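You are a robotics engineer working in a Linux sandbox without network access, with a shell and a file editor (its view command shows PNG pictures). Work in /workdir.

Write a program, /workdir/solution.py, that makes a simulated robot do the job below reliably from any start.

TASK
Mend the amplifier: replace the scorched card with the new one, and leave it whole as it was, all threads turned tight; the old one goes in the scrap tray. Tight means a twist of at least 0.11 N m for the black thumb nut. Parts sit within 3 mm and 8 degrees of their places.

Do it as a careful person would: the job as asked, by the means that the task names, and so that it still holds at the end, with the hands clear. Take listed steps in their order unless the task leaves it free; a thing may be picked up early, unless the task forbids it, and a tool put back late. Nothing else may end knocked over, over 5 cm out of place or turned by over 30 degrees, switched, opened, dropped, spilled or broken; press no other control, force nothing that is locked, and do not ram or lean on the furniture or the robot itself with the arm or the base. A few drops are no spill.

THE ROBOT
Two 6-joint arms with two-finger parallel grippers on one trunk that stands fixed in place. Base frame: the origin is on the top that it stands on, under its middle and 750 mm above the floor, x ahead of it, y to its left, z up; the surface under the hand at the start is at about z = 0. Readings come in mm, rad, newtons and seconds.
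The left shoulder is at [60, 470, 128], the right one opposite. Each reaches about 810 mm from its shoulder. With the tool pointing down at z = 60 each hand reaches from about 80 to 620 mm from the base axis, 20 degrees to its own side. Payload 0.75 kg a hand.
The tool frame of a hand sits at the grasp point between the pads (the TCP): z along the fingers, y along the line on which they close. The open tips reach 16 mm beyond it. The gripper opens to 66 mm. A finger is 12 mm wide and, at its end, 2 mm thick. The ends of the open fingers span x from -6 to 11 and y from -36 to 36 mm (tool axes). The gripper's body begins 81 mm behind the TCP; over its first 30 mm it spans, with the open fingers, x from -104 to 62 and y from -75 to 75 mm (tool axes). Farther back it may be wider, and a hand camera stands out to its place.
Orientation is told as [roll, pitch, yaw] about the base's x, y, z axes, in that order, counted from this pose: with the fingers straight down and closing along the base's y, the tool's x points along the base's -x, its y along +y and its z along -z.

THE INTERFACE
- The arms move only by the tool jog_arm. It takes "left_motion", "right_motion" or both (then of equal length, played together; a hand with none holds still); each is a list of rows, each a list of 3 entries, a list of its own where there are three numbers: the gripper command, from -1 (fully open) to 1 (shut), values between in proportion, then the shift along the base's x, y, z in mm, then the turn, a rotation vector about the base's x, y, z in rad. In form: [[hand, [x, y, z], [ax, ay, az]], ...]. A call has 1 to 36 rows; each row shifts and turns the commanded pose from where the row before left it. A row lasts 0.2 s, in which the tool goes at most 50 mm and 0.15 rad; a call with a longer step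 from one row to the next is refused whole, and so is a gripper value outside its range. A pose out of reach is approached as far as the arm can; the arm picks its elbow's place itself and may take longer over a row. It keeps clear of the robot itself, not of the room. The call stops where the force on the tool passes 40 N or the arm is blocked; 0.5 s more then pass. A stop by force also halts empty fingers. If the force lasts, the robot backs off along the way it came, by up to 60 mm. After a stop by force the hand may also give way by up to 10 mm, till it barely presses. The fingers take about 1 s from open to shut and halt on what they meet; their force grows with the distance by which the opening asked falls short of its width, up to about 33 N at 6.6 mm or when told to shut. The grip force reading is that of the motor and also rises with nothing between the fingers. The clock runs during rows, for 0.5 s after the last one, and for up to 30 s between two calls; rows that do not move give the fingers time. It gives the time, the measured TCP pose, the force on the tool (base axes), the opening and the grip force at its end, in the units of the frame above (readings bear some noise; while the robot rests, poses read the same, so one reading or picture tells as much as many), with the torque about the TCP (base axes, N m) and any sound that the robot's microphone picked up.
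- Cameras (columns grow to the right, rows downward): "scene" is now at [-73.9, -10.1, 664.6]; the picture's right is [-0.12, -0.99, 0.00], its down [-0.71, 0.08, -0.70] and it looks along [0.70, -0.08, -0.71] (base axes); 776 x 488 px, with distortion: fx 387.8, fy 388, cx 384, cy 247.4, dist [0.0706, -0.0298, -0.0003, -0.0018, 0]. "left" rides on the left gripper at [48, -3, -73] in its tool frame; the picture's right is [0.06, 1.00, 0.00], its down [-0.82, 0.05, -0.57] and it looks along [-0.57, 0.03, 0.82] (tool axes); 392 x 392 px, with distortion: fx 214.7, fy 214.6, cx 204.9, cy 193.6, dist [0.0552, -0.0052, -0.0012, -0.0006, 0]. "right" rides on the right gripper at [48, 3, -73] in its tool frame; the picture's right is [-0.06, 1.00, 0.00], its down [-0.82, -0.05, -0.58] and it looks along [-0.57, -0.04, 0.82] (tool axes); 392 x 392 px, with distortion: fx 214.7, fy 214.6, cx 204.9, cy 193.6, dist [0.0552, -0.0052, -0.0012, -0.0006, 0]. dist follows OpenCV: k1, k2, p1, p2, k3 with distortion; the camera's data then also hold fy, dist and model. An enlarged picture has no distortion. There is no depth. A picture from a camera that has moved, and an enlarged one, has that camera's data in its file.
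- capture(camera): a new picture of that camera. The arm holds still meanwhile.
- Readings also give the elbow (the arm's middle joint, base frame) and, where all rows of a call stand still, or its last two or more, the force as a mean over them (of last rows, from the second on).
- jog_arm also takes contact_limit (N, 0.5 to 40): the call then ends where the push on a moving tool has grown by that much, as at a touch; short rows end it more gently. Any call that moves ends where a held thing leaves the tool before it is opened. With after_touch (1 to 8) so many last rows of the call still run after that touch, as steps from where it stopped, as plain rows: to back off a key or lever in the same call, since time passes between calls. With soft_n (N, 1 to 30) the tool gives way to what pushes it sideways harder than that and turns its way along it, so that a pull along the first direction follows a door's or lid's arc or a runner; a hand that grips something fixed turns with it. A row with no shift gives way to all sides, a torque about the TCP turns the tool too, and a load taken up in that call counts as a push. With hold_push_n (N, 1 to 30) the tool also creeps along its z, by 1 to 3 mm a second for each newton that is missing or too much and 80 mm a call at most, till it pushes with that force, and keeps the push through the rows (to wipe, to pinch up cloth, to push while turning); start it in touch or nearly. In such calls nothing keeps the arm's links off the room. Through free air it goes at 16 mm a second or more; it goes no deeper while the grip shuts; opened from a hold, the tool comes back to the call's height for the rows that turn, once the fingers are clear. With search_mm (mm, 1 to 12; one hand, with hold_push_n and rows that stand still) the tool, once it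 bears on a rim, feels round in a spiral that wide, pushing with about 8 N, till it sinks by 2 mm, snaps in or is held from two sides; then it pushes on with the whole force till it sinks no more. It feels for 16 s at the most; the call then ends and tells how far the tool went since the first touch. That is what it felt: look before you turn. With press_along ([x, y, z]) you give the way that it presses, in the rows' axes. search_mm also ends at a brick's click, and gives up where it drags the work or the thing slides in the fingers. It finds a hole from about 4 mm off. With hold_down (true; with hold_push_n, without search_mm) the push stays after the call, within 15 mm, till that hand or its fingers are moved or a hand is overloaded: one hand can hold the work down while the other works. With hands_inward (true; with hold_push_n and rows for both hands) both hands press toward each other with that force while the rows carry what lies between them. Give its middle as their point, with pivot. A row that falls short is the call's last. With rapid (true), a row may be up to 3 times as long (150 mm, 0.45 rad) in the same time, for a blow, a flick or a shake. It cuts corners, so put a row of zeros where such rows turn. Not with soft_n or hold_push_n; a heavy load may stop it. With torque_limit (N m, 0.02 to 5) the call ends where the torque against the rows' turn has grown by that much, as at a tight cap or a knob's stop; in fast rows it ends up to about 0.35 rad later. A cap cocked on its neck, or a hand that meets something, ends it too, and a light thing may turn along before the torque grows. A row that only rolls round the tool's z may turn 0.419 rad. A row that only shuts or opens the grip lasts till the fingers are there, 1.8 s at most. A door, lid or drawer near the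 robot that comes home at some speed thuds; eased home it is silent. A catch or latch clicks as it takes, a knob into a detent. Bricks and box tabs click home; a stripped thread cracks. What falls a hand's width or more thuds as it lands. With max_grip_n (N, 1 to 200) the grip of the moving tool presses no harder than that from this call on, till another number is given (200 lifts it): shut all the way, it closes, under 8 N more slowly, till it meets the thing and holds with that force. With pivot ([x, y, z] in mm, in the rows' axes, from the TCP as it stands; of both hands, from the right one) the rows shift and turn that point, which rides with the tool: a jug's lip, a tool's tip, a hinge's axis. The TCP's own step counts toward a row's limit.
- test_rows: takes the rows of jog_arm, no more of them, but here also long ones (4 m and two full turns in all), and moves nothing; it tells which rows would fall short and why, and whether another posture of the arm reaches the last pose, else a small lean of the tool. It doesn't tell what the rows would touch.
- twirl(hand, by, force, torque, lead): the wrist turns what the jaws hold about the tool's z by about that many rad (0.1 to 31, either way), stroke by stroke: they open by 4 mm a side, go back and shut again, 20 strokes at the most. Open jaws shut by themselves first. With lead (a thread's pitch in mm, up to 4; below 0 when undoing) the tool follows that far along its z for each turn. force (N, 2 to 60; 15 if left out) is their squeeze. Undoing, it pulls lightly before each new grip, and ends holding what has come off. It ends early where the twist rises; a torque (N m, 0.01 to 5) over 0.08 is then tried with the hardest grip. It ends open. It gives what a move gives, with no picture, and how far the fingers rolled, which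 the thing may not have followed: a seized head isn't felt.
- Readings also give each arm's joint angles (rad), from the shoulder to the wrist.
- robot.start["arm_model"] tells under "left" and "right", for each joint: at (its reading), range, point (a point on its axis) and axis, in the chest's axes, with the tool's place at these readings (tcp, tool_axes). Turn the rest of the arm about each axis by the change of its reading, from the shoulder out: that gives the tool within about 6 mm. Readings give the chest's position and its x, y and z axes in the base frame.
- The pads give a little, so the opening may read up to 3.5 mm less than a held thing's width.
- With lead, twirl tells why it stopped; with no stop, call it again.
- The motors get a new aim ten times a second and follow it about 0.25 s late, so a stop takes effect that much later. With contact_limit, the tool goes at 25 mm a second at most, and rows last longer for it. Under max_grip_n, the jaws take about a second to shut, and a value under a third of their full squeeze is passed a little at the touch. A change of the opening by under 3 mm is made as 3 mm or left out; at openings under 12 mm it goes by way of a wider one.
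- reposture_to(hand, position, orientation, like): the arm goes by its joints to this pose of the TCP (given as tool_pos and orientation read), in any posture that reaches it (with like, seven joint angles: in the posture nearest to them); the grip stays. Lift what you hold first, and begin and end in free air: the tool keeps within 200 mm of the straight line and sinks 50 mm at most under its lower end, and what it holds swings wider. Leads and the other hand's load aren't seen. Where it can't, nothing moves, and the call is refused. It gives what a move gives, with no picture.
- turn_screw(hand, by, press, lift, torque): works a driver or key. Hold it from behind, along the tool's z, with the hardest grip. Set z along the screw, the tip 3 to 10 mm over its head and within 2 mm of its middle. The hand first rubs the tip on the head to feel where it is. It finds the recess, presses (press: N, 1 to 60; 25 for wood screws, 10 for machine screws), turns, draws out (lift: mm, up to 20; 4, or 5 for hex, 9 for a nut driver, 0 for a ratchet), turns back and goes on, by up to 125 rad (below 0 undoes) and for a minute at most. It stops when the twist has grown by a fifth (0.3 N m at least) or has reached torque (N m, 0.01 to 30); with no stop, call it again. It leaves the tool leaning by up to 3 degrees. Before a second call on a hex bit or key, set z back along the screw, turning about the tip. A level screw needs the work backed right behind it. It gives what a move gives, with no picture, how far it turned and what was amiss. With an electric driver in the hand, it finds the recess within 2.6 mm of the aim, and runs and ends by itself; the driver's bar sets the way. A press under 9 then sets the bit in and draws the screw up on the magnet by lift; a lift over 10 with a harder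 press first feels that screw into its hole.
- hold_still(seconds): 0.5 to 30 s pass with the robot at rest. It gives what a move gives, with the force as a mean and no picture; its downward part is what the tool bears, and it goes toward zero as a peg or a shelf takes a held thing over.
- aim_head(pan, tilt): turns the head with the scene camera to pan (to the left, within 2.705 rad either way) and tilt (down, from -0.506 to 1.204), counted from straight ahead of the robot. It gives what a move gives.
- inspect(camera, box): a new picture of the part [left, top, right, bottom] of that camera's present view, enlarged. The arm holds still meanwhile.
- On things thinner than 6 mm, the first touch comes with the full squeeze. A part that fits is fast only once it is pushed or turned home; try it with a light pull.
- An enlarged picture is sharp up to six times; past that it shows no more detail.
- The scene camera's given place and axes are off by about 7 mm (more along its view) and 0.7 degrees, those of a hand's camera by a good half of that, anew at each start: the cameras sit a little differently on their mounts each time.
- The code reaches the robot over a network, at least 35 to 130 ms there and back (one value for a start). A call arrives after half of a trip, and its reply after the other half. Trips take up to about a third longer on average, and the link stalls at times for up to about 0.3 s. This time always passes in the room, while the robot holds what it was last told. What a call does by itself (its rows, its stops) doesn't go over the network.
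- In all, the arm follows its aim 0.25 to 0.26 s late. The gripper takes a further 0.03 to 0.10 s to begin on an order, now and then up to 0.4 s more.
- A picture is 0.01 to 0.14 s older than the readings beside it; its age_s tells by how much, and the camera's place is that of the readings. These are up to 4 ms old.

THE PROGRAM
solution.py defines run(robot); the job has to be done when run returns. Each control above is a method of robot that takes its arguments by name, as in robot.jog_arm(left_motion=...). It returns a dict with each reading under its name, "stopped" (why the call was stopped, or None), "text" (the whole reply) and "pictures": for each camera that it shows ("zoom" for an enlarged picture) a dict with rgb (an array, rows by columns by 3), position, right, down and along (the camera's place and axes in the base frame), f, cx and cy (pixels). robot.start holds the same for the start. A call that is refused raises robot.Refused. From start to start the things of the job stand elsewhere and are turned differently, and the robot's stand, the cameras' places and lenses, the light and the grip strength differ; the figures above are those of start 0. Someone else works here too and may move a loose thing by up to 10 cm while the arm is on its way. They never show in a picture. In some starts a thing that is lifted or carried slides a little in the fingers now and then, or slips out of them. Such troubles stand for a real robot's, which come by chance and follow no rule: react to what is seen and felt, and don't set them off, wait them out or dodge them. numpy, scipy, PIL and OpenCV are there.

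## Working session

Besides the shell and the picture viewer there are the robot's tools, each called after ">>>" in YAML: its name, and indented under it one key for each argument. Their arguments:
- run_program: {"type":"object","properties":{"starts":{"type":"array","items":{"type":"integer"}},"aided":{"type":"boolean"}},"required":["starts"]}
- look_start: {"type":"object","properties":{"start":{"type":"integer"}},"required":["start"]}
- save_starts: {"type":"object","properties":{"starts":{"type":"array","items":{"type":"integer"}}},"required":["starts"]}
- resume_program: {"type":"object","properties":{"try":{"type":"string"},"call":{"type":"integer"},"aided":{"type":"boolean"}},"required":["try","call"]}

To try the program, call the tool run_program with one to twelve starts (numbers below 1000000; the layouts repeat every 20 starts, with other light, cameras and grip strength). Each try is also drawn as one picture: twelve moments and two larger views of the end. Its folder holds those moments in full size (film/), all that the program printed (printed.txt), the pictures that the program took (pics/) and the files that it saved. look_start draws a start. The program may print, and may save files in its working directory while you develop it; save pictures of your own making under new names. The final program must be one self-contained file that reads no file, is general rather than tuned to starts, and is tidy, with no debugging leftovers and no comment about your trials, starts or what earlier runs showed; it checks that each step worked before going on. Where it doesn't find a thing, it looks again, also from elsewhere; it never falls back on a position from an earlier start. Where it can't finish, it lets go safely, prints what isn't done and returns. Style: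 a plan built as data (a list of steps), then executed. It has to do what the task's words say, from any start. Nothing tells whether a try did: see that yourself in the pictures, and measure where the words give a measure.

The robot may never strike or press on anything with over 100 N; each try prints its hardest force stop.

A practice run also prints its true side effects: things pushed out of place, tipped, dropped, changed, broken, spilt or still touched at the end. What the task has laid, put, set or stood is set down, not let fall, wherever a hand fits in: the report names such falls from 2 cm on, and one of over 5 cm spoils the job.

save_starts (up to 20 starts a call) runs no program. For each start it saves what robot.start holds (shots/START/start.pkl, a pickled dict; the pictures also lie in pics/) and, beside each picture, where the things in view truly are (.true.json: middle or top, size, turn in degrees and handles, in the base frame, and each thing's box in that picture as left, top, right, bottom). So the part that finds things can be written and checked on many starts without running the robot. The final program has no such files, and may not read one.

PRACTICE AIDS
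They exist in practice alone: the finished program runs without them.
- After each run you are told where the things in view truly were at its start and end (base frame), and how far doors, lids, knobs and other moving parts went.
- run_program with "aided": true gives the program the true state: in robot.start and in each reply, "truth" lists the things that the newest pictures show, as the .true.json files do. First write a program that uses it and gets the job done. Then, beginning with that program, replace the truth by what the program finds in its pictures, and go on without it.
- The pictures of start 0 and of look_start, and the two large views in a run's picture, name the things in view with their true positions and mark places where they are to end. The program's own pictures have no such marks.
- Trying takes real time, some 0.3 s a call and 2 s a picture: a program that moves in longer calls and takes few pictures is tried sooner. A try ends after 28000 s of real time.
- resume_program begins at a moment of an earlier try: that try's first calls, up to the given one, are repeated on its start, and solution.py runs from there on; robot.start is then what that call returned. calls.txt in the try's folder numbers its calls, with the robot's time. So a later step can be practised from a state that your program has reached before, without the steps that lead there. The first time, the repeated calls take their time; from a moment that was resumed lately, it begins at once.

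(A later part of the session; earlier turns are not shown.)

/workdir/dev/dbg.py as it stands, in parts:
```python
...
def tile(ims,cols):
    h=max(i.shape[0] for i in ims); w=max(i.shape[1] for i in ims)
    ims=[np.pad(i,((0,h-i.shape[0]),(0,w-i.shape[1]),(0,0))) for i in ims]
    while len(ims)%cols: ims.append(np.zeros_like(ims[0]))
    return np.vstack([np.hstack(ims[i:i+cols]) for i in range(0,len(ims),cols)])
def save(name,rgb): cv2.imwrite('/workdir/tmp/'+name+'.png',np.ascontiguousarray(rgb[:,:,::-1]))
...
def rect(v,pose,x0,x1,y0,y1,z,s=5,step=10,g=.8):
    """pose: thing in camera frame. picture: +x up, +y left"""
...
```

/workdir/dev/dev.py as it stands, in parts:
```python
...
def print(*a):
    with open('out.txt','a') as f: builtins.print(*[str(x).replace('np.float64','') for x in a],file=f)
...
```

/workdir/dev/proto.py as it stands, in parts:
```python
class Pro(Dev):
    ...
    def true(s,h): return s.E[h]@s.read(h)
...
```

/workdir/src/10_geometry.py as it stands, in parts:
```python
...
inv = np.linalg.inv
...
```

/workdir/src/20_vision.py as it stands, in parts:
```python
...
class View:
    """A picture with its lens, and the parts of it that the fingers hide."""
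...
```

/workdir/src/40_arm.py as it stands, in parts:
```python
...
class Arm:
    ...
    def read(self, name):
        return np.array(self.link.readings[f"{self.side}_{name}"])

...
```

```bash
cd /workdir; cat dev/mk.py dev/dev.py dev/env.py dev/dbg.py
```

```text
# usage: mk.py exp.py [run tag]   -> solution.py (dev build)
import sys,glob,pickle,zlib,base64
txt=''.join(open(f).read() for f in sorted(glob.glob('/workdir/src/*.py')))
if len(sys.argv)>2:
    d=glob.glob('/workdir/runs/%s*'%sys.argv[2])[0]
    st=pickle.load(open(d+'/states.pkl','rb'))
    key=[k for k in st if str(k)==sys.argv[3]][0]
    txt+='STATE=%r\n'%base64.b64encode(zlib.compress(st[key]))
    print('resume',d.split('/')[-1],'call',pickle.loads(st[key])['calls'])
txt+=open('/workdir/dev/dev.py').read()+open(sys.argv[1]).read()
compile(txt,'s','exec')
open('/workdir/solution.py','w').write(txt)
import pickle
import builtins
def print(*a):
    with open('out.txt','a') as f: builtins.print(*[str(x).replace('np.float64','') for x in a],file=f)
np.set_printoptions(precision=2,suppress=True,linewidth=200)
_call=Link.call
LOG=[]
def _logged(self,control,**kw):
    r=_call(self,control,**kw)
    LOG.append((ncalls()+1,control,kw,dict(r),{k:v for k,v in self.readings.items() if k not in('pictures','truth','text','arm_model')}))
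    if r.get('stopped'): print(ncalls(),'STOPPED',r['stopped'])
    for k in r:
        if 'sound' in k or 'heard' in k: print(ncalls(),'SOUND',k,r[k])
    return r
Link.call=_logged
_view=Arm.view
def _view2(self,box=None):
    v=_view(self,box); LOG[-1][3].update(cam=v.pose.copy(),mount=self.mount.copy(),gap=self.gap,side=self.side); return v
Arm.view=_view2
def say(a,t=''):
    print(ncalls(),t,'t',a.link.readings['time_s'],a.pose[:3,3].round(1),'q6',a.joints[5].round(2),'gap',a.gap,a.read('grip_force'),'F',a.read('force'),a.read('moment'),'e',(a.strain()*1e3).round(0))
def truth(a,name):
    return [(t['centre'],t['yaw'],t['tilt']) for t in a.link.readings.get('truth',[]) if name in t['name']]
def savelog(robot): pickle.dump((robot.start,LOG),open('log.pkl','wb'))
CLOSED=Shape().plus(LID,frame((0,0,63)))
for _s in STUDS: CLOSED=CLOSED.plus(NUT,frame((*_s,66)))
def fix(a,shape,W,doubt=(5,5,3,.04,.04,.04),z=70,quiet=False):
    v=a.view(); piv=carry(inv(W),a.pose[:3,3]); piv[2]=z
    f=locate([v],shape,inv(v.pose)@W,doubt,piv); a.correct(W@inv(f.pose)@inv(a.mount))
    if not quiet: print(ncalls(),'fix',round(f.matched),round(f.share,2),a.pose[:3,3].round(1),a.shift.round(1),np.degrees(turn_of(a.twist)).round(1))
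# ---- checkpoints
import base64, zlib, time
STATE=globals().get('STATE')
OFFSET=0
STATES={}
def ncalls(): return OFFSET+len(LOG)
def dump_state(job,tag):
    arms={a.side:({k:v for k,v in vars(a).items() if k not in('link','chain')},vars(a.chain)) for a in (job.left,job.right)}
    rest={k:v for k,v in vars(job).items() if k not in('link','left','right')}
    STATES[tag]=pickle.dumps(dict(calls=ncalls(),arms=arms,rest=rest,readings={k:v for k,v in job.link.readings.items() if k not in('pictures','text','arm_model')}))
    pickle.dump(STATES,open('states.pkl','wb'))
    print('== checkpoint',tag,'call',ncalls(),'t',job.link.readings['time_s'],'real',round(time.time()-T0))
def load_state(cls,robot):
    global OFFSET
    s=pickle.loads(zlib.decompress(base64.b64decode(STATE))); OFFSET=s['calls']
    job=object.__new__(cls); job.link=Link(robot); job.link.readings=s['readings']; vars(job).update(s['rest'])
    for side,(av,cv) in s['arms'].items():
        a=object.__new__(Arm); vars(a).update(av); a.link=job.link; a.chain=object.__new__(Chain); vars(a.chain).update(cv); setattr(job,side,a)
    return job
T0=time.time()
import glob as _g
for _f in sorted(_g.glob('/workdir/src/*.py'))+['/workdir/dev/dbg.py']:
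    exec(compile(open(_f).read(),_f,'exec'))
import pickle
def overlay(view,shape,pose,k=2,reach=2.5):
    im=cv2.resize((255*(view.rgb/255)**0.7).astype(np.uint8),None,fx=k,fy=k,interpolation=cv2.INTER_CUBIC)
    return draw(im,view,shape,pose,k,reach)
def draw(im,view,shape,pose,k=2,reach=2.5):
    g=np.sqrt(view.focal[0]/215)
    P,tg,n,tr=find_edges(view,shape,pose,reach*g)
    if len(P):
        uv=view.project(carry(pose,P)); miss=np.sum((tg-uv)*n,1)
        for p,m,t in zip(uv,miss,tr):
            cv2.circle(im,tuple(np.round((p+.5)*k-.5).astype(int)),1,(0,255,0) if t>.3 and abs(m)<.8*g else (255,0,0) if t>.3 else (255,0,255),-1)
    return im
def tile(ims,cols):
    h=max(i.shape[0] for i in ims); w=max(i.shape[1] for i in ims)
    ims=[np.pad(i,((0,h-i.shape[0]),(0,w-i.shape[1]),(0,0))) for i in ims]
    while len(ims)%cols: ims.append(np.zeros_like(ims[0]))
    return np.vstack([np.hstack(ims[i:i+cols]) for i in range(0,len(ims),cols)])
def save(name,rgb): cv2.imwrite('/workdir/tmp/'+name+'.png',np.ascontiguousarray(rgb[:,:,::-1]))
def loadlog(n,start='*'):
    import glob,pickle
    return pickle.load(open(glob.glob('/workdir/runs/%03d_start%s/log.pkl'%(n,start))[0],'rb'))
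np.set_printoptions(precision=2,suppress=True,linewidth=200)
def toolread(rd,h): return frame(rd[h+'_tool_pos'],Rotation.from_euler('xyz',rd[h+'_orientation']).as_matrix()@FINGERS_DOWN)
def logview(LOG,n):
    row=[r for r in LOG if r[0]==n][0]; r=row[3]; v=View(list(r['pictures'].values())[0])
    if 'cam' in r:
        v.pose=r['cam']; v.mount=r['mount']; v.gap=r['gap']
        for side in (-1, 1):
            c=finger_corners(r['gap'],side); v.hide(carry(inv(r['mount']),[*c,c[-1]+side*90*Y,c[0]+side*90*Y]),round(v.focal[0]/90))
    return v
def rect(v,pose,x0,x1,y0,y1,z,s=5,step=10,g=.8):
    """pose: thing in camera frame. picture: +x up, +y left"""
    Xs,Ys=np.meshgrid(np.arange(x1,x0,-1/s),np.arange(y1,y0,-1/s),indexing='ij')
    uv=v.project(carry(pose,np.dstack([Xs,Ys,np.full(Xs.shape,z)]))).astype(np.float32)
    im=cv2.remap((255*(v.rgb/255)**g).astype(np.uint8),uv[...,0],uv[...,1],cv2.INTER_CUBIC)
    for x in range(int(np.ceil(x0/step))*step,int(x1)+1,step):
        r=int(round((x1-x)*s)); cv2.putText(im,str(x),(2,r+4),0,0.35,(255,0,255),1)
        for y in range(int(np.ceil(y0/step))*step,int(y1)+1,step): cv2.drawMarker(im,(int(round((y1-y)*s)),r),(255,0,255),cv2.MARKER_CROSS,3)
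    for y in range(int(np.ceil(y0/step))*step,int(y1)+1,step): cv2.putText(im,str(y),(int(round((y1-y)*s))-10,10),0,0.35,(255,0,255),1)
    return im
def bundle(groups,poses,fn,params,free,reaches=(6,5,4,3,3,2.5),doubt=(3,3,3,.03,.03,.03),pivot=(0,0,40),pd=3.):
    """groups: list of lists of views sharing a camera pose; poses: thing in camera frame"""
    params=dict(params); p0=dict(params); poses=[p.copy() for p in poses]; e0=[p.copy() for p in poses]; pivot=np.array(pivot,float); n=len(free)
    for reach in reaches:
        sh=fn(**params); P0=sh.arrays[0]
        dP=[]
        for k in free:
            q=dict(params); q[k]+=1e-3; Pk=fn(**q).arrays[0]
            dP.append((Pk-P0)/1e-3 if Pk.shape==P0.shape else -(fn(**dict(params,**{k:params[k]-1e-3})).arrays[0]-P0)/1e-3)
        dP=np.array(dP).reshape(n,len(P0),3); key={tuple(np.round(p,6)):i for i,p in enumerate(P0)}
        N=n+6*len(poses); H=np.zeros((N,N)); g=np.zeros(N); tot=vis=0
        for i,(vs,pose) in enumerate(zip(groups,poses)):
            sl=slice(n+6*i,n+6*i+6); S=np.diag(1/np.square(doubt)); H[sl,sl]+=S; g[sl]-=S@difference(e0[i],pose,pivot)
            for v in vs:
                gr=np.sqrt(v.focal[0]/215); P,tg,nr,tr=find_edges(v,sh,pose,reach*gr)
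                if not len(P): continue
                idx=[key[tuple(np.round(p,6))] for p in P]; loc=carry(pose,P); uv=v.project(loc); miss=np.sum((tg-uv)*nr,1)
                s=np.stack([np.sum((v.project(loc+.01*ax)-uv)*nr,1) for ax in pose[:3,:3].T],1)*100
                Jm=np.zeros((len(P),N)); Jm[:,sl]=np.c_[s,np.cross(P-pivot,s)]; Jm[:,:n]=np.einsum('kij,ij->ik',dP[:,idx],s)
                w=tr/(1+(miss/(.3*reach*gr))**2)**2; tot+=w.sum(); vis+=len(P); w=w/(.7*gr)**2
                H+=Jm.T@(Jm*w[:,None]); g+=Jm.T@(w*miss)
        H[:n,:n]+=np.eye(n)/pd**2; g[:n]-=np.array([params[k]-p0[k] for k in free])/pd**2
        d=np.linalg.solve(H,g)
        for k,x in zip(free,d): params[k]+=x
        poses=[nudged(p,d[n+6*i:n+6*i+6],pivot) for i,p in enumerate(poses)]
    sd=np.sqrt(np.diag(inv(H)))
    print('share %.2f'%(tot/vis),'  '.join('%s=%.2f(%.2f)'%(k,params[k],s) for k,s in zip(free,sd)))
    return params,poses
```

```bash
cd /workdir && for f in e9 e10 e11 e12 e13; do echo "#### $f"; cat dev/$f.py; done; ls runs; ls tmp | head -100
```

```text
#### e9
class J: pass
def heading(a): return yaw_of(a.pose@frame(axes=FINGERS_DOWN))
def home(j,a): a.travel(pointing_down(carry(j.W,(-100,a.sign*310,190))),150)
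def closed(j):
    sh=Shape().plus(LID,frame((0,0,63)))
    for i in range(4):
        if i not in j.off: sh=sh.plus(NUT,frame((*STUDS[i],66)))
    return sh
def undo(j,a,k,spot):
    W=j.W; N=carry(W,(*STUDS[k],0)); sh=closed(j)
    a.grip=1-36/33
    a.travel(pointing_down(N+[0,0,112]),135); fix(a,sh,W,(8,8,4,.04,.04,.05))
    if k in(0,2):
        for w in (-1.5,-3,3,1.5):
            if abs(w)==3: w=np.sign(w)*2.9
            a.send(a.rolling(w-a.joints[5])); print('axis test',w,a.reading[:3,3]); fix(a,sh,W)
        a.send(a.rolling(a.sign*-.9-a.joints[5]))
    a.move(pointing_down(N+[0,0,103])); fix(a,sh,W)
    a.send(a.easing()+a.rolling(WRIST_END-a.joints[5]))
    G=pointing_down(N+[0,0,85],heading(a))@frame((-1,0,0))
    a.move(G,pace=8); print(a.settle(G,FAIR)); say(a)
    rows=a.easing()
    for s in range(7):
        if s: rows=a.gripping(31)+a.rows(shifted(a.command,Z*.75))+a.rolling(2*WRIST_END)
        a.send(rows+a.gripping(0)+a.rolling(-2*WRIST_END)); say(a,'stroke %d'%s)
        if s in(0,6): a.view((130,90,280,240))
    say(a,truth(a,'lid'))
    a.move(shifted(a.pose,Z*12),pace=4,free=False); say(a,'lifted'); fix(a,Shape().plus(LID,frame((0,0,63))),W)
    j.off.append(k)
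    S=carry(W,(*spot,0))
    a.travel(pointing_down(S+[0,0,34]),130); a.view((130,90,280,240)); say(a,'over')
    a.move(pointing_down(S+[0,0,21]),pace=4,free=False); say(a,'down')
    a.jaws(36); a.move(shifted(a.pose,Z*28)); a.view(); a.send(a.easing()); print(truth(a,'nut'))
def run(robot):
    try:
        j=J(); j.link=L=Link(robot); j.left=A=Arm(L,'left'); j.right=B=Arm(L,'right'); j.off=[]
        y0=[t for t in robot.start['truth'] if t['name']=='amplifier lid'][0]['centre'][1]
        j.W=W=frame((340,y0,0))
        B.reposture(pointing_down((240,y0-310,150))); B.calibrate()
        A.reposture(pointing_down((230,y0+310,150))); A.calibrate()
        L.view('scene'); dump_state(j,'cal')
        undo(j,A,0,(-118,30)); dump_state(j,'n0')
        undo(j,A,1,(-118,90)); home(j,A); dump_state(j,'n1')
        undo(j,B,2,(-118,-30)); dump_state(j,'n2')
        undo(j,B,3,(-118,-90)); dump_state(j,'n3')
        a=B; sh=closed(j)
        a.travel(pointing_down(carry(W,(0,0,140))),140); fix(a,sh,W,(8,8,4,.04,.04,.05))
        a.move(pointing_down(carry(W,(0,0,110)))); fix(a,sh,W)
        G=pointing_down(carry(W,(2.5,0,88))); a.move(G,pace=8); a.settle(G,FAIR); a.view(); a.jaws(0); say(a,'handle')
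        a.move(shifted(a.pose,Z*20),pace=4,free=False); say(a,'lifted'); a.view()
        S=carry(W,(-73,-290,0))
        a.travel(pointing_down(S+[0,0,45]),150); a.view(); say(a,'over')
        for z in (36,32,28):
            a.move(pointing_down(S+[0,0,z]),pace=4,free=False); say(a,'down')
        a.jaws(36); a.move(shifted(a.pose,Z*40)); a.view(); home(j,a); dump_state(j,'lid')
        L.view('scene'); a.jaws(66); print(L.readings.get('truth'))
        a.travel(pointing_down(carry(W,(0,0,150))),150); a.view(); a.move(pointing_down(carry(W,(0,-30,110)))); a.view(); home(j,a)
    finally:
        savelog(robot)
#### e10
class J: pass
def heading(a): return yaw_of(a.pose@frame(axes=FINGERS_DOWN))
def home(j,a): a.travel(pointing_down(carry(j.W,(-100,a.sign*310,190))),150)
def tour(j,a,tag,z=112):
    for yaw in (0,np.pi/2,np.pi,-np.pi/2):
        back=turn(Z*yaw)@np.array([-8,0,0])
        a.travel(pointing_down(carry(j.W,(0,-28,z))+back,yaw),z); a.send(a.easing()); say(a,tag); a.view(); a.view((100,30,310,240))
def run(robot):
    try:
        j=load_state(J,robot); a=j.right; W=j.W; L=j.link
        a.grip=-1
        a.travel(pointing_down(carry(W,(0,-28,125))),135)
        tour(j,a,'with bar'); print(L.readings['truth'])
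        a.jaws(36); G=pointing_down(carry(W,(0,-28,70)),-np.pi/2)@frame((-2.5,0,0))
        a.travel(G,100); a.settle(G,FAIR); a.view(); a.jaws(0); say(a,'bar')
        a.move(shifted(a.pose,Z*22),pace=4,free=False); say(a,'lifted'); a.view()
        S=carry(W,(-50,-145,0))
        a.travel(pointing_down(S+[0,0,34],0),120); a.view(); say(a,'over')
        a.move(pointing_down(S+[0,0,22],0),pace=4,free=False); say(a,'down')
        a.jaws(60); a.move(shifted(a.pose,Z*28)); a.view(); a.view((100,30,310,240)); a.grip=-1
        a.travel(pointing_down(S+[-10,0,50],np.pi/2),50); a.view(); a.view((100,30,310,240))
        a.travel(pointing_down(carry(W,(0,-28,125))),135)
        tour(j,a,'with card',100); print(L.readings['truth'])
        dump_state(j,'bar')
        a.jaws(40); G=pointing_down(carry(W,(0,-28,52)),-np.pi/2)@frame((-2.5,0,0))
        a.travel(G,100); a.settle(G,FAIR); a.view(); a.jaws(0); say(a,'card'); a.view()
        p=a.pose; jo=a.joints
        for dz in range(2,22,2):
            rows,jo,_=a.line(jo,shifted(p,Z*dz),5); a.send(rows); say(a,'pull %d'%dz); print([ (t['name'][:6],t['centre'],t['tilt']) for t in L.readings['truth'] if 'scorch' in t['name'] or 'bench' in t['name']])
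        a.view()
    finally:
        savelog(robot)
#### e11
class J: pass
def run(robot):
    try:
        j=J(); j.link=L=Link(robot); j.left=a=Arm(L,'left'); j.right=B=Arm(L,'right')
        y0=[t for t in robot.start['truth'] if t['name']=='amplifier lid'][0]['centre'][1]
        c=[t for t in robot.start['truth'] if t['name']=='new card'][0]; C=np.array(c['centre']); print(c)
        j.W=W=frame((340,y0,0))
        B.reposture(pointing_down((240,y0-310,150)))
        a.reposture(pointing_down((230,y0+310,150))); a.calibrate(); a.grip=-1
        a.travel(pointing_down(carry(W,(0,90,130))),150); fix(a,CLOSED,W,(8,8,4,.04,.04,.05))
        for yaw in (0,np.pi/2,-np.pi/2,-np.pi):
            a.travel(pointing_down(C+[0,0,55]+turn(Z*yaw)@[-12,0,0],yaw),110 if yaw==0 else 69); a.view(); a.view((125,50,285,210))
        for yaw in (0,-np.pi/2):
            G=pointing_down(C+[0,0,22],yaw,-.6)@frame((-8,0,-22)); a.travel(G,100); a.view(); a.view((125,50,285,210))
        S=np.array([390,y0+200,8])
        for yaw in (0,-np.pi/2):
            a.travel(pointing_down(S+[0,0,48]+turn(Z*yaw)@[-12,0,0],yaw),100); a.view(); a.view((125,50,285,210))
        G=pointing_down(S+[0,0,40],0,-.5)@frame((-8,0,-10)); a.travel(G,100); a.view(); a.view((125,50,285,210))
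        a.jaws(36); a.travel(pointing_down(carry(W,(0,0,112))),130); fix(a,CLOSED,W)
        G=pointing_down(carry(W,(2.5,0,88))); a.move(G,pace=8); a.settle(G,FAIR); a.jaws(0); say(a,'handle')
        p=a.pose; jo=a.joints
        for dz in list(range(4,37,4))+list(range(32,-1,-4)):
            rows,jo,_=a.line(jo,shifted(p,Z*dz),5); a.send(rows); say(a,'pull %d'%dz); print(truth(a,'bench'))
    finally:
        savelog(robot)
#### e12
class J: pass
def heading(a): return yaw_of(a.pose@frame(axes=FINGERS_DOWN))
def home(j,a): a.travel(pointing_down(carry(j.W,(-100,a.sign*310,190))),150)
def nuttruth(a,N): return [t for t in truth(a,'nut') if norm(np.array(t[0][:2])-N[:2])<20]
def lying(c,yaw):
    zc=np.array([np.cos(yaw-np.pi/2),np.sin(yaw-np.pi/2),0]); return frame(np.array(c)-19*zc,np.c_[Z,np.cross(zc,Z),zc])
def onto(j,a,k):
    W=j.W; N=carry(W,(*STUDS[k],0)); a.grip=1-36/33
    a.travel(pointing_down(N+[0,0,112]),135); fix(a,CLOSED,W,(8,8,4,.04,.04,.05))
    a.move(pointing_down(N+[0,0,103])); fix(a,CLOSED,W)
    a.send(a.easing()+a.rolling(WRIST_END-a.joints[5]))
    G=pointing_down(N+[0,0,85],heading(a))@frame((-1,0,0))
    a.move(G,pace=8); a.settle(G,FAIR); say(a); return N
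def expA(j,a,k):
    N=onto(j,a,k); rows=a.easing()
    for s in range(7):
        if s: rows=a.gripping(31)+a.rows(shifted(a.command,Z*.75))+a.rolling(2*WRIST_END)
        a.send(rows+a.gripping(0)+a.rolling(-2*WRIST_END)); say(a,'stroke %d %s'%(s,nuttruth(a,N)))
    z0=a.pose[2,3]
    a.move(shifted(a.pose,Z*16),pace=4,free=False); say(a,'lifted %s'%nuttruth(a,N)); fix(a,Shape().plus(LID,frame((0,0,63))),j.W); a.view((130,90,280,240))
    dump_state(j,'free')
    G=pointing_down(N+[0,0,z0+6],heading(a))@frame((-1,0,0)); a.move(G,pace=8); a.settle(G,FAIR); say(a,'hover %s'%nuttruth(a,N)); a.view((130,90,280,240))
    a.move(at_height(G,z0-3),pace=3,free=False); say(a,'pressed %s'%nuttruth(a,N)); a.view((130,90,280,240))
    a.send(a.rolling(WRIST_END-a.joints[5])); say(a,'first %s'%nuttruth(a,N)); a.view((130,90,280,240))
    a.send(a.easing())
    for s in range(7):
        a.send(a.gripping(31)+a.rows(shifted(a.command,-Z*.75))+a.rolling(-2*WRIST_END)+a.gripping(0)+a.rolling(2*WRIST_END),max_grip_n=6); say(a,'down %d %s'%(s,nuttruth(a,N)))
    a.view((130,90,280,240)); dump_state(j,'down')
    a.send(a.gripping(31)+a.rolling(-2*WRIST_END)+a.gripping(0),max_grip_n=200); say(a,'hard')
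    for s in range(36):
        a.send(a.rolling(.02 if s<14 else .08)); say(a,'tight %d %s'%(s,nuttruth(a,N)))
    a.send(a.easing()+a.gripping(36)); a.move(shifted(a.pose,Z*30))
def expC(j,a,k):
    N=onto(j,a,k)
    a.send(a.easing()+a.gripping(0)); say(a,'grip %s'%nuttruth(a,N))
    for s in range(10):
        a.send(a.rolling(-.02 if s<6 else -.1)); say(a,'loosen %d %s'%(s,nuttruth(a,N)))
    a.send(a.rolling(-3)); say(a,'loose %s'%nuttruth(a,N))
    a.send(a.rolling(2.4)); say(a,'back %s'%nuttruth(a,N))
    print(a.send(a.rolling(2,.05),torque_limit=.2)); say(a,'limit %s'%nuttruth(a,N)); print(a.link.readings['text'])
    a.send(a.easing()+a.gripping(36)); a.move(shifted(a.pose,Z*30))
    N=onto(j,a,k+1)
    a.send(a.easing()+a.gripping(0)+a.rolling(-3)); say(a,'loose %s'%nuttruth(a,N))
    for f in (3,6,9,12,16,22):
        a.send(a.gripping(31)+a.rolling(-WRIST_END-a.joints[5])+a.gripping(0),max_grip_n=f); say(a,'grip %d %s'%(f,nuttruth(a,N)))
        a.send(a.rolling(4 if f<7 else 1.6)); say(a,'slip %d %s'%(f,nuttruth(a,N)))
    a.send(a.easing()+a.gripping(36),max_grip_n=200); a.move(shifted(a.pose,Z*30))
def expB(j,c,flip):
    A,B,W=j.left,j.right,j.W
    B.travel(pointing_down(carry(W,(0,-90,130))),150); fix(B,CLOSED,W,(8,8,4,.04,.04,.05)); home(j,B)
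    A.travel(pointing_down(carry(W,(0,90,130))),150); fix(A,CLOSED,W,(8,8,4,.04,.04,.05))
    BACK=frame((19,0,28),np.c_[-Z,-Y,-X]) if flip else frame((19,0,23),np.c_[Z,Y,-X])
    TOP=pointing_down((0,0,40),-np.pi/2,.3)@frame((-2.5,0,0))
    C=lying(c['centre'],np.radians(c['yaw'])); A.grip=1-52/33
    A.travel(shifted(C@BACK,Z*30),130); fix(A,CARD,C,(2.5,5,5,.06,.015,.015),z=25)
    A.move(shifted(C@BACK,Z*12)); fix(A,CARD,C,(2.5,3,3,.03,.015,.015),z=25); A.view((100,40,310,250))
    A.move(C@BACK,pace=5); A.settle(C@BACK,FAIR); say(A,'at card'); A.view((100,40,310,250)); A.jaws(0); say(A,'grip %s'%truth(A,'new'))
    A.move(shifted(A.pose,Z*30),pace=6,free=False); say(A,'lifted %s'%truth(A,'new'))
    v=A.view((100,40,310,250)); f=locate([v],CARD,inv(BACK@A.mount),(1.5,1.5,2,.03,.03,.03),(5,0,25)); held=A.mount@f.pose
    print('held',f.share,difference(inv(BACK),held,(5,0,25)))
    H=frame((200,0,150),turn(Z*np.pi/2)@turn(-Y*np.pi/4))@frame((0,0,-30))
    A.travel(H@inv(held),160); say(A,'presented %s'%truth(A,'new')); A.view(); print('expected centre',carry(A.pose@held,(0,0,19)))
    H=A.pose@held; dump_state(j,'present')
    B.grip=1-44/33
    for d in (60,30):
        B.travel(H@TOP@frame((0,0,-d)),190); say(B,'pre %d'%d); B.view(); B.view((100,20,310,230)); A.view()
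    B.move(H@TOP,pace=6); B.settle(H@TOP,FAIR); say(B,'at'); say(A); B.view((100,20,310,230)); A.view((100,40,310,250))
    B.jaws(0); say(B,'both %s'%truth(A,'new')); say(A); B.view((100,20,310,230)); A.view((100,40,310,250))
    A.jaws(66); say(B,'given %s'%truth(A,'new')); A.view((100,40,310,250))
    A.move(A.pose@frame((0,0,-25))); A.view(); A.view((100,20,310,230)); B.view((100,20,310,230)); B.view()
    A.move(A.pose@frame((0,0,-60))); home(j,A); dump_state(j,'given')
    S=W@frame((50,-270,9))
    B.travel(shifted(S@TOP,Z*25),150); say(B,'scrap %s'%truth(A,'new')); B.view(); j.link.view('scene')
    B.move(shifted(S@TOP,-Z*3),pace=4,free=False); say(B,'down %s'%truth(A,'new')); B.jaws(60); B.move(shifted(B.pose,Z*50)); B.view(); B.send(B.easing()); print(truth(A,'new'))
def run(robot):
    try:
        j=J(); j.link=L=Link(robot); j.left=A=Arm(L,'left'); j.right=B=Arm(L,'right'); j.off=[]
        y0=[t for t in robot.start['truth'] if t['name']=='amplifier lid'][0]['centre'][1]
        c=[t for t in robot.start['truth'] if t['name']=='new card'][0]
        j.W=W=frame((340,y0,0))
        B.reposture(pointing_down((240,y0-310,150))); B.calibrate()
        A.reposture(pointing_down((230,y0+310,150))); A.calibrate()
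        if c['yaw']==-171: expA(j,A,0)
        elif c['yaw']==73: expC(j,B,2)
        else: expB(j,c,c['yaw']==-3)
    finally:
        savelog(robot)
#### e13
class J: pass
def heading(a): return yaw_of(a.pose@frame(axes=FINGERS_DOWN))
def home(j,a): a.travel(pointing_down(carry(j.W,(-100,a.sign*310,190))),150)
def nuttruth(a,N): return [t[1] for t in truth(a,'nut') if norm(np.array(t[0][:2])-N[:2])<20]
def brief(a,t,N): print(ncalls(),t,nuttruth(a,N),'q6 %.3f'%a.joints[5],'Mz',a.read('moment')[2],'e6 %.0f'%(a.strain()[5]*1e3),a.pose[:3,3].round(1),a.gap)
def onto(j,a,k):
    W=j.W; N=carry(W,(*STUDS[k],0)); a.grip=1-36/33
    a.travel(pointing_down(N+[0,0,112]),135); fix(a,CLOSED,W,(8,8,4,.04,.04,.05))
    a.move(pointing_down(N+[0,0,103])); fix(a,CLOSED,W)
    a.send(a.easing()+a.rolling(-.5-a.joints[5]))
    G=pointing_down(N+[0,0,85],heading(a))@frame((-1,0,0))
    a.move(G,pace=8); a.settle(G,FAIR); say(a); return N
def exp(j,a,k,combos):
    N=onto(j,a,k)
    a.send(a.easing()+a.gripping(0)); p0=a.pose[:3,3]
    for L,r in combos:
        a.send(a.rolling(-2.5-a.joints[5])); brief(a,'loose',N)
        a.send(a.rolling(.5-a.joints[5],r),torque_limit=L); brief(a,'limit %.2f %.2f'%(L,r),N)
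        a.link.call('hold_still',seconds=.5); brief(a,'still',N)
        a.send(a.easing()); brief(a,'eased',N)
    a.send(a.rolling(-1.2-a.joints[5]))
    for s in range(34):
        if a.send(a.rolling(.07)): break
        brief(a,'step',N)
        if norm(a.pose[:3,3]-p0)>3 or a.link.readings.get('heard'): break
    a.send(a.easing()+a.gripping(36)); a.move(shifted(a.pose,Z*30)); home(j,a)
def run(robot):
    try:
        j=J(); j.link=L=Link(robot); j.left=A=Arm(L,'left'); j.right=B=Arm(L,'right'); j.off=[]
        y0=[t for t in robot.start['truth'] if t['name']=='amplifier lid'][0]['centre'][1]
        c=[t for t in robot.start['truth'] if t['name']=='new card'][0]
        j.W=W=frame((340,y0,0))
        B.reposture(pointing_down((240,y0-310,150))); B.calibrate()
        A.reposture(pointing_down((230,y0+310,150))); A.calibrate()
        C=[(.05,.418),(.08,.418),(.08,.15),(.14,.15)]
        if c['yaw'] in(-171,7): exp(j,A,0,C)
        else: exp(j,B,2,C)
    finally:
        savelog(robot)
002_start5
003_start5
004_start5
005_start5
005_start6
005_start7
006_start5
007_start5
007_start6
008_start5
009_start5
010_start5
011_start5
012_start5
013_start0
013_start1
013_start15
013_start3
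013_start5
013_start9
014_start5
015_start5
016_start17
016_start5
016_start6
016_start7
017_start17
017_start5
017_start6
017_start7
a.png
a1.py
a10.py
a2.py
a3.py
a4.py
a5.py
a6.py
a7.py
a8.py
a9.py
b.png
bar.py
card.py
cards.png
case.pkl
case.py
m.png
m0.png
m12.png
m18.png
m6.png
r.png
stand.py
t.py
t2.py
v1.py
v2.py
v3.py
v4.py
v5.py
v6.py
v7.py
v8.py
```

View /workdir/start0/pics/000_scene.png

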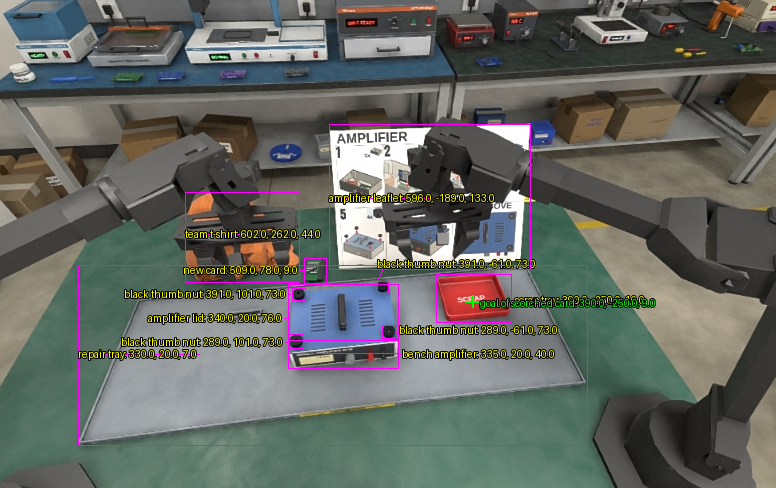

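```bash
cd /workdir && cat > tmp/l.py <<'E'
exec(open('/workdir/dev/env.py').read())
import json,glob
for s in range(20):
    st=pickle.load(open(f'shots/{s}/start.pkl','rb'))
    T=json.load(open(glob.glob(f'shots/{s}/pics/*scene.true.json')[0]))
    if s==0: print(T if isinstance(T,list) else T.keys()); print(st.keys())
    T=T if isinstance(T,list) else T['things']
    d={t['name']:t for t in T}
    p=st['pictures']['scene']
    print(s,'lid',d['amplifier lid']['centre'],d['amplifier lid']['yaw'],'card',d.get('new card',{}).get('centre'),d.get('new card',{}).get('yaw'),'scrap',d.get('scrap tray',{}).get('centre'),d.get('scrap tray',{}).get('yaw'),'head',st['head pan, tilt'],np.round(p['position']),[ (k,v['centre']) for k,v in d.items() if k not in('amplifier lid','new card','scrap tray','black thumb nut','bench amplifier','repair tray')])
E
python3 tmp/l.py; ls shots/3 shots/3/pics
```

```text
dict_keys(['time_s', 'things'])
dict_keys(['stopped', 'text', 'time_s', 'left_tool_pos', 'left_orientation', 'left_force', 'left_moment', 'left_finger_gap', 'left_grip_force', 'left_joint angles', 'left_elbow', 'right_tool_pos', 'right_orientation', 'right_force', 'right_moment', 'right_finger_gap', 'right_grip_force', 'right_joint angles', 'right_elbow', 'chest position', 'chest axes', 'head pan, tilt', 'pictures', 'arm_model'])
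shots/3:
pics
start.pkl

shots/3/pics:
000_left.json
000_left.png
000_left.true.json
000_right.json
000_right.png
000_right.true.json
000_scene.json
000_scene.png
000_scene.true.jsonTraceback (most recent call last):
  File "/workdir/tmp/l.py", line 10, in <module>
    print(s,'lid',d['amplifier lid']['centre'],d['amplifier lid']['yaw'],'card',d.get('new card',{}).get('centre'),d.get('new card',{}).get('yaw'),'scrap',d.get('scrap tray',{}).get('centre'),d.get('scrap tray',{}).get('yaw'),'head',st['head pan, tilt'],np.round(p['position']),[ (k,v['centre']) for k,v in d.items() if k not in('amplifier lid','new card','scrap tray','black thumb nut','bench amplifier','repair tray')])
                                                                                                                                                                                                                                                                                           ~^^^^^^^^^^
KeyError: 'centre'
```

```bash
cd /workdir && python3 -c "
import json
T=json.load(open('shots/3/pics/000_scene.true.json'))
for t in T['things']: print(t)
"; sed -i "s/v\['centre'\]/v.get('centre',v.get('top'))/; s/d.get('scrap tray',{}).get('centre')/d.get('scrap tray',{}).get('centre',d.get('scrap tray',{}).get('top'))/" tmp/l.py; python3 tmp/l.py | cut -c1-330
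```

```text
{'name': 'amplifier lid', 'centre': [340.0, 20.0, 76.0], 'size': [190.0, 130.0, 25.0], 'yaw': -90.0, 'tilt': 0, 'foot_top_z': [63.0, 88.0], 'box': [306, 198, 404, 255]}
{'name': 'new card', 'centre': [430.0, 255.0, 14.0], 'size': [66.0, 18.0, 38.0], 'yaw': 4.0, 'tilt': 90, 'foot_top_z': [5.0, 23.0], 'box': [241, 199, 261, 225]}
{'name': 'black thumb nut', 'centre': [289.0, 101.0, 73.0], 'size': [22.0, 22.0, 14.0], 'yaw': -90.0, 'tilt': 0, 'foot_top_z': [66.0, 80.0], 'box': [307, 239, 319, 251]}
{'name': 'black thumb nut', 'centre': [391.0, 101.0, 73.0], 'size': [22.0, 22.0, 14.0], 'yaw': -90.0, 'tilt': 0, 'foot_top_z': [66.0, 80.0], 'box': [309, 199, 321, 210]}
{'name': 'black thumb nut', 'centre': [289.0, -61.0, 73.0], 'size': [22.0, 22.0, 14.0], 'yaw': -90.0, 'tilt': 0, 'foot_top_z': [66.0, 80.0], 'box': [390, 234, 402, 246]}
{'name': 'black thumb nut', 'centre': [391.0, -61.0, 73.0], 'size': [22.0, 22.0, 14.0], 'yaw': -90.0, 'tilt': 0, 'foot_top_z': [66.0, 80.0], 'box': [386, 195, 397, 205]}
{'name': 'scrap', 'top': [390.0, -250.0, 9.0], 'size': [124.0, 94.0], 'yaw': -90.0}
{'name': 'bench amplifier', 'centre': [335.0, 20.0, 40.0], 'size': [190.0, 141.0, 69.0], 'yaw': -90.0, 'tilt': 0, 'foot_top_z': [5.0, 74.0], 'box': [307, 249, 404, 269]}
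{'name': 'repair tray', 'centre': [330.0, 20.0, 7.0], 'size': [840.0, 280.0, 13.0], 'yaw': -90.0, 'tilt': 0, 'foot_top_z': [0.0, 13.0], 'box': [133, 183, 570, 323]}
{'name': 'scrap tray', 'centre': [390.0, -250.0, 16.0], 'size': [130.0, 100.0, 22.0], 'yaw': -90.0, 'tilt': 0, 'foot_top_z': [5.0, 27.0], 'box': [442, 191, 508, 234]}
{'name': 'amplifier leaflet', 'centre': [605.0, -137.0, 133.0], 'size': [420.0, 193.0, 265.0], 'yaw': -86.0, 'tilt': 0, 'foot_top_z': [0.0, 265.0], 'box': [314, 34, 510, 190]}
{'name': 'team t-shirt', 'centre': [602.0, 262.0, 44.0], 'corners': [[535.0, 118.0, 7.0], [710.0, 191.0, 10.0], [665.0, 338.0, 61.0], [513.0, 333.0, 3.0]], 'top_z': 145.0, 'own_corners': [[509.0, 255.0, 3.0], [612.0, 281.0, 2.0], [521.0, 138.0, 12.0], [534.0, 322.0, 1.0]], 'lies_open': 0.12, 'neck': [711.0, 231.0, 4.0], 'box': [206, 98, 314, 191]}
dict_keys(['time_s', 'things'])
dict_keys(['stopped', 'text', 'time_s', 'left_tool_pos', 'left_orientation', 'left_force', 'left_moment', 'left_finger_gap', 'left_grip_force', 'left_joint angles', 'left_elbow', 'right_tool_pos', 'right_orientation', 'right_force', 'right_moment', 'right_finger_gap', 'right_grip_force', 'right_joint angles', 'right_elbow', 'che
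0 lid [340.0, 20.0, 76.0] -90.0 card [509.0, 78.0, 9.0] 171.0 scrap [390.0, -250.0, 16.0] -90.0 head [-0.117, 0.792] [-74. -10. 665.] [('scrap', [390.0, -250.0, 9.0]), ('amplifier leaflet', [596.0, -189.0, 133.0]), ('team t-shirt', [602.0, 262.0, 44.0])]
1 lid [340.0, 70.0, 76.0] -90.0 card [322.0, 261.0, 14.0] 135.0 scrap [390.0, -200.0, 16.0] -90.0 head [0.131, 0.86] [-78.  11. 659.] [('scrap', [390.0, -200.0, 9.0]), ('amplifier leaflet', [604.0, -194.0, 133.0]), ('team t-shirt', [602.0, 312.0, 44.0])]
2 lid [340.0, 70.0, 76.0] -90.0 card [274.0, 253.0, 14.0] 77.0 scrap [390.0, -200.0, 16.0] -90.0 head [0.18, 1.037] [-90.  13. 645.] [('scrap', [390.0, -200.0, 9.0]), ('amplifier leaflet', [605.0, -115.0, 133.0]), ('team t-shirt', [602.0, 313.0, 44.0])]
3 lid [340.0, 20.0, 76.0] -90.0 card [430.0, 255.0, 14.0] 4.0 scrap [390.0, -250.0, 16.0] -90.0 head [-0.082, 1.004] [-86.  -6. 648.] [('scrap', [390.0, -250.0, 9.0]), ('amplifier leaflet', [605.0, -137.0, 133.0]), ('team t-shirt', [602.0, 262.0, 44.0])]
4 lid [340.0, 20.0, 76.0] -90.0 card [289.0, 178.0, 14.0] -92.0 scrap [390.0, -250.0, 16.0] -90.0 head [-0.073, 0.918] [-78.  -6. 651.] [('scrap', [390.0, -250.0, 9.0]), ('amplifier leaflet', [610.0, -138.0, 133.0]), ('team t-shirt', [602.0, 263.0, 44.0])]
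5 lid [340.0, 20.0, 76.0] -90.0 card [315.0, 237.0, 14.0] -171.0 scrap [390.0, -250.0, 16.0] -90.0 head [-0.112, 0.841] [-76.  -9. 660.] [('scrap', [390.0, -250.0, 9.0]), ('amplifier leaflet', [597.0, -117.0, 133.0]), ('team t-shirt', [602.0, 262.0, 44.0])]
6 lid [340.0, 20.0, 76.0] -90.0 card [295.0, 247.0, 14.0] 7.0 scrap [390.0, -250.0, 16.0] -90.0 head [-0.168, 0.846] [-78. -14. 660.] [('scrap', [390.0, -250.0, 9.0]), ('team t-shirt', [602.0, 262.0, 44.0]), ('amplifier leaflet', [602.0, -153.0, 133.0])]
7 lid [340.0, 20.0, 76.0] -90.0 card [316.0, 237.0, 14.0] 73.0 scrap [390.0, -250.0, 16.0] -90.0 head [-0.056, 1.061] [-90.  -4. 644.] [('scrap', [390.0, -250.0, 9.0]), ('amplifier leaflet', [599.0, -198.0, 133.0]), ('team t-shirt', [602.0, 262.0, 44.0])]
8 lid [340.0, 20.0, 76.0] -90.0 card [326.0, 193.0, 14.0] -23.0 scrap [390.0, -250.0, 16.0] -90.0 head [-0.049, 0.953] [-83.  -4. 652.] [('scrap', [390.0, -250.0, 9.0]), ('amplifier leaflet', [626.0, -174.0, 133.0]), ('team t-shirt', [602.0, 262.0, 44.0])]
9 lid [340.0, -30.0, 76.0] -90.0 card [342.0, 197.0, 14.0] -153.0 scrap [390.0, -300.0, 16.0] -90.0 head [-0.339, 0.806] [-79. -29. 663.] [('scrap', [390.0, -300.0, 9.0]), ('amplifier leaflet', [616.0, -171.0, 133.0]), ('team t-shirt', [602.0, 212.0, 44.0])]
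10 lid [340.0, 20.0, 76.0] -90.0 card [334.0, 240.0, 14.0] 132.0 scrap [390.0, -250.0, 16.0] -90.0 head [0.009, 0.845] [-76.   1. 660.] [('scrap', [390.0, -250.0, 9.0]), ('amplifier leaflet', [602.0, -225.0, 133.0]), ('team t-shirt', [602.0, 262.0, 44.0])]
11 lid [340.0, 20.0, 76.0] -90.0 card [308.0, 249.0, 14.0] -151.0 scrap [390.0, -250.0, 16.0] -90.0 head [0.04, 0.857] [-77.   3. 659.] [('scrap', [390.0, -250.0, 9.0]), ('amplifier leaflet', [599.0, -197.0, 133.0]), ('team t-shirt', [602.0, 262.0, 44.0])]
12 lid [340.0, 20.0, 76.0] -90.0 card [398.0, 153.0, 14.0] 157.0 scrap [390.0, -250.0, 16.0] -90.0 head [-0.442, 1.131] [-102.  -27.  639.] [('scrap', [390.0, -250.0, 9.0]), ('amplifier leaflet', [590.0, -245.0, 133.0]), ('team t-shirt', [602.0, 262.0, 44.0])]
13 lid [340.0, 20.0, 76.0] -90.0 card [291.0, 188.0, 14.0] -36.0 scrap [390.0, -250.0, 16.0] -90.0 head [-0.37, 1.009] [-92. -26. 647.] [('scrap', [390.0, -250.0, 9.0]), ('amplifier leaflet', [594.0, -220.0, 133.0]), ('team t-shirt', [602.0, 262.0, 44.0])]
14 lid [340.0, 70.0, 76.0] -90.0 card [310.0, 304.0, 14.0] 46.0 scrap [390.0, -200.0, 16.0] -90.0 head [0.119, 0.955] [-84.   9. 651.] [('scrap', [390.0, -200.0, 9.0]), ('amplifier leaflet', [612.0, -112.0, 133.0]), ('team t-shirt', [602.0, 312.0, 44.0])]
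15 lid [340.0, 20.0, 76.0] -90.0 card [436.0, 83.0, 14.0] 107.0 scrap [390.0, -250.0, 16.0] -90.0 head [0.005, 0.763] [-72.   0. 667.] [('scrap', [390.0, -250.0, 9.0]), ('amplifier leaflet', [602.0, -135.0, 133.0]), ('team t-shirt', [602.0, 262.0, 44.0])]
16 lid [340.0, 20.0, 76.0] -90.0 card [376.0, 220.0, 15.0] -79.0 scrap [390.0, -250.0, 16.0] -90.0 head [-0.199, 0.902] [-81. -16. 655.] [('scrap', [390.0, -250.0, 9.0]), ('amplifier leaflet', [589.0, -139.0, 133.0]), ('team t-shirt', [602.0, 262.0, 44.0])]
17 lid [340.0, 20.0, 76.0] -90.0 card [314.0, 251.0, 14.0] -3.0 scrap [390.0, -250.0, 16.0] -90.0 head [-0.145, 0.998] [-87. -11. 648.] [('scrap', [390.0, -250.0, 9.0]), ('amplifier leaflet', [618.0, -196.0, 133.0]), ('team t-shirt', [602.0, 262.0, 44.0])]
18 lid [340.0, 20.0, 76.0] -90.0 card [362.0, 238.0, 14.0] 152.0 scrap [390.0, -250.0, 16.0] -90.0 head [0.024, 0.967] [-84.   2. 650.] [('scrap', [390.0, -250.0, 9.0]), ('amplifier leaflet', [590.0, -122.0, 133.0]), ('team t-shirt', [602.0, 262.0, 44.0])]
19 lid [340.0, 20.0, 76.0] -90.0 card [265.0, 188.0, 14.0] 169.0 scrap [390.0, -250.0, 16.0] -90.0 head [0.209, 0.787] [-75.  18. 665.] [('scrap', [390.0, -250.0, 9.0]), ('amplifier leaflet', [600.0, -103.0, 133.0]), ('team t-shirt', [602.0, 262.0, 44.0])]
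```

```bash
cd /workdir && cat > tmp/l2.py <<'E'
exec(open('/workdir/dev/env.py').read())
ims=[]
for s in range(20):
    st=pickle.load(open(f'shots/{s}/start.pkl','rb'))
    v=View(st['pictures']['scene'])
    ims.append(rect(v,inv(v.pose),120,600,-420,480,10,s=.52,step=1000))
save('a',tile(ims,4))
E
python3 tmp/l2.py
```

```text
(no output)
```

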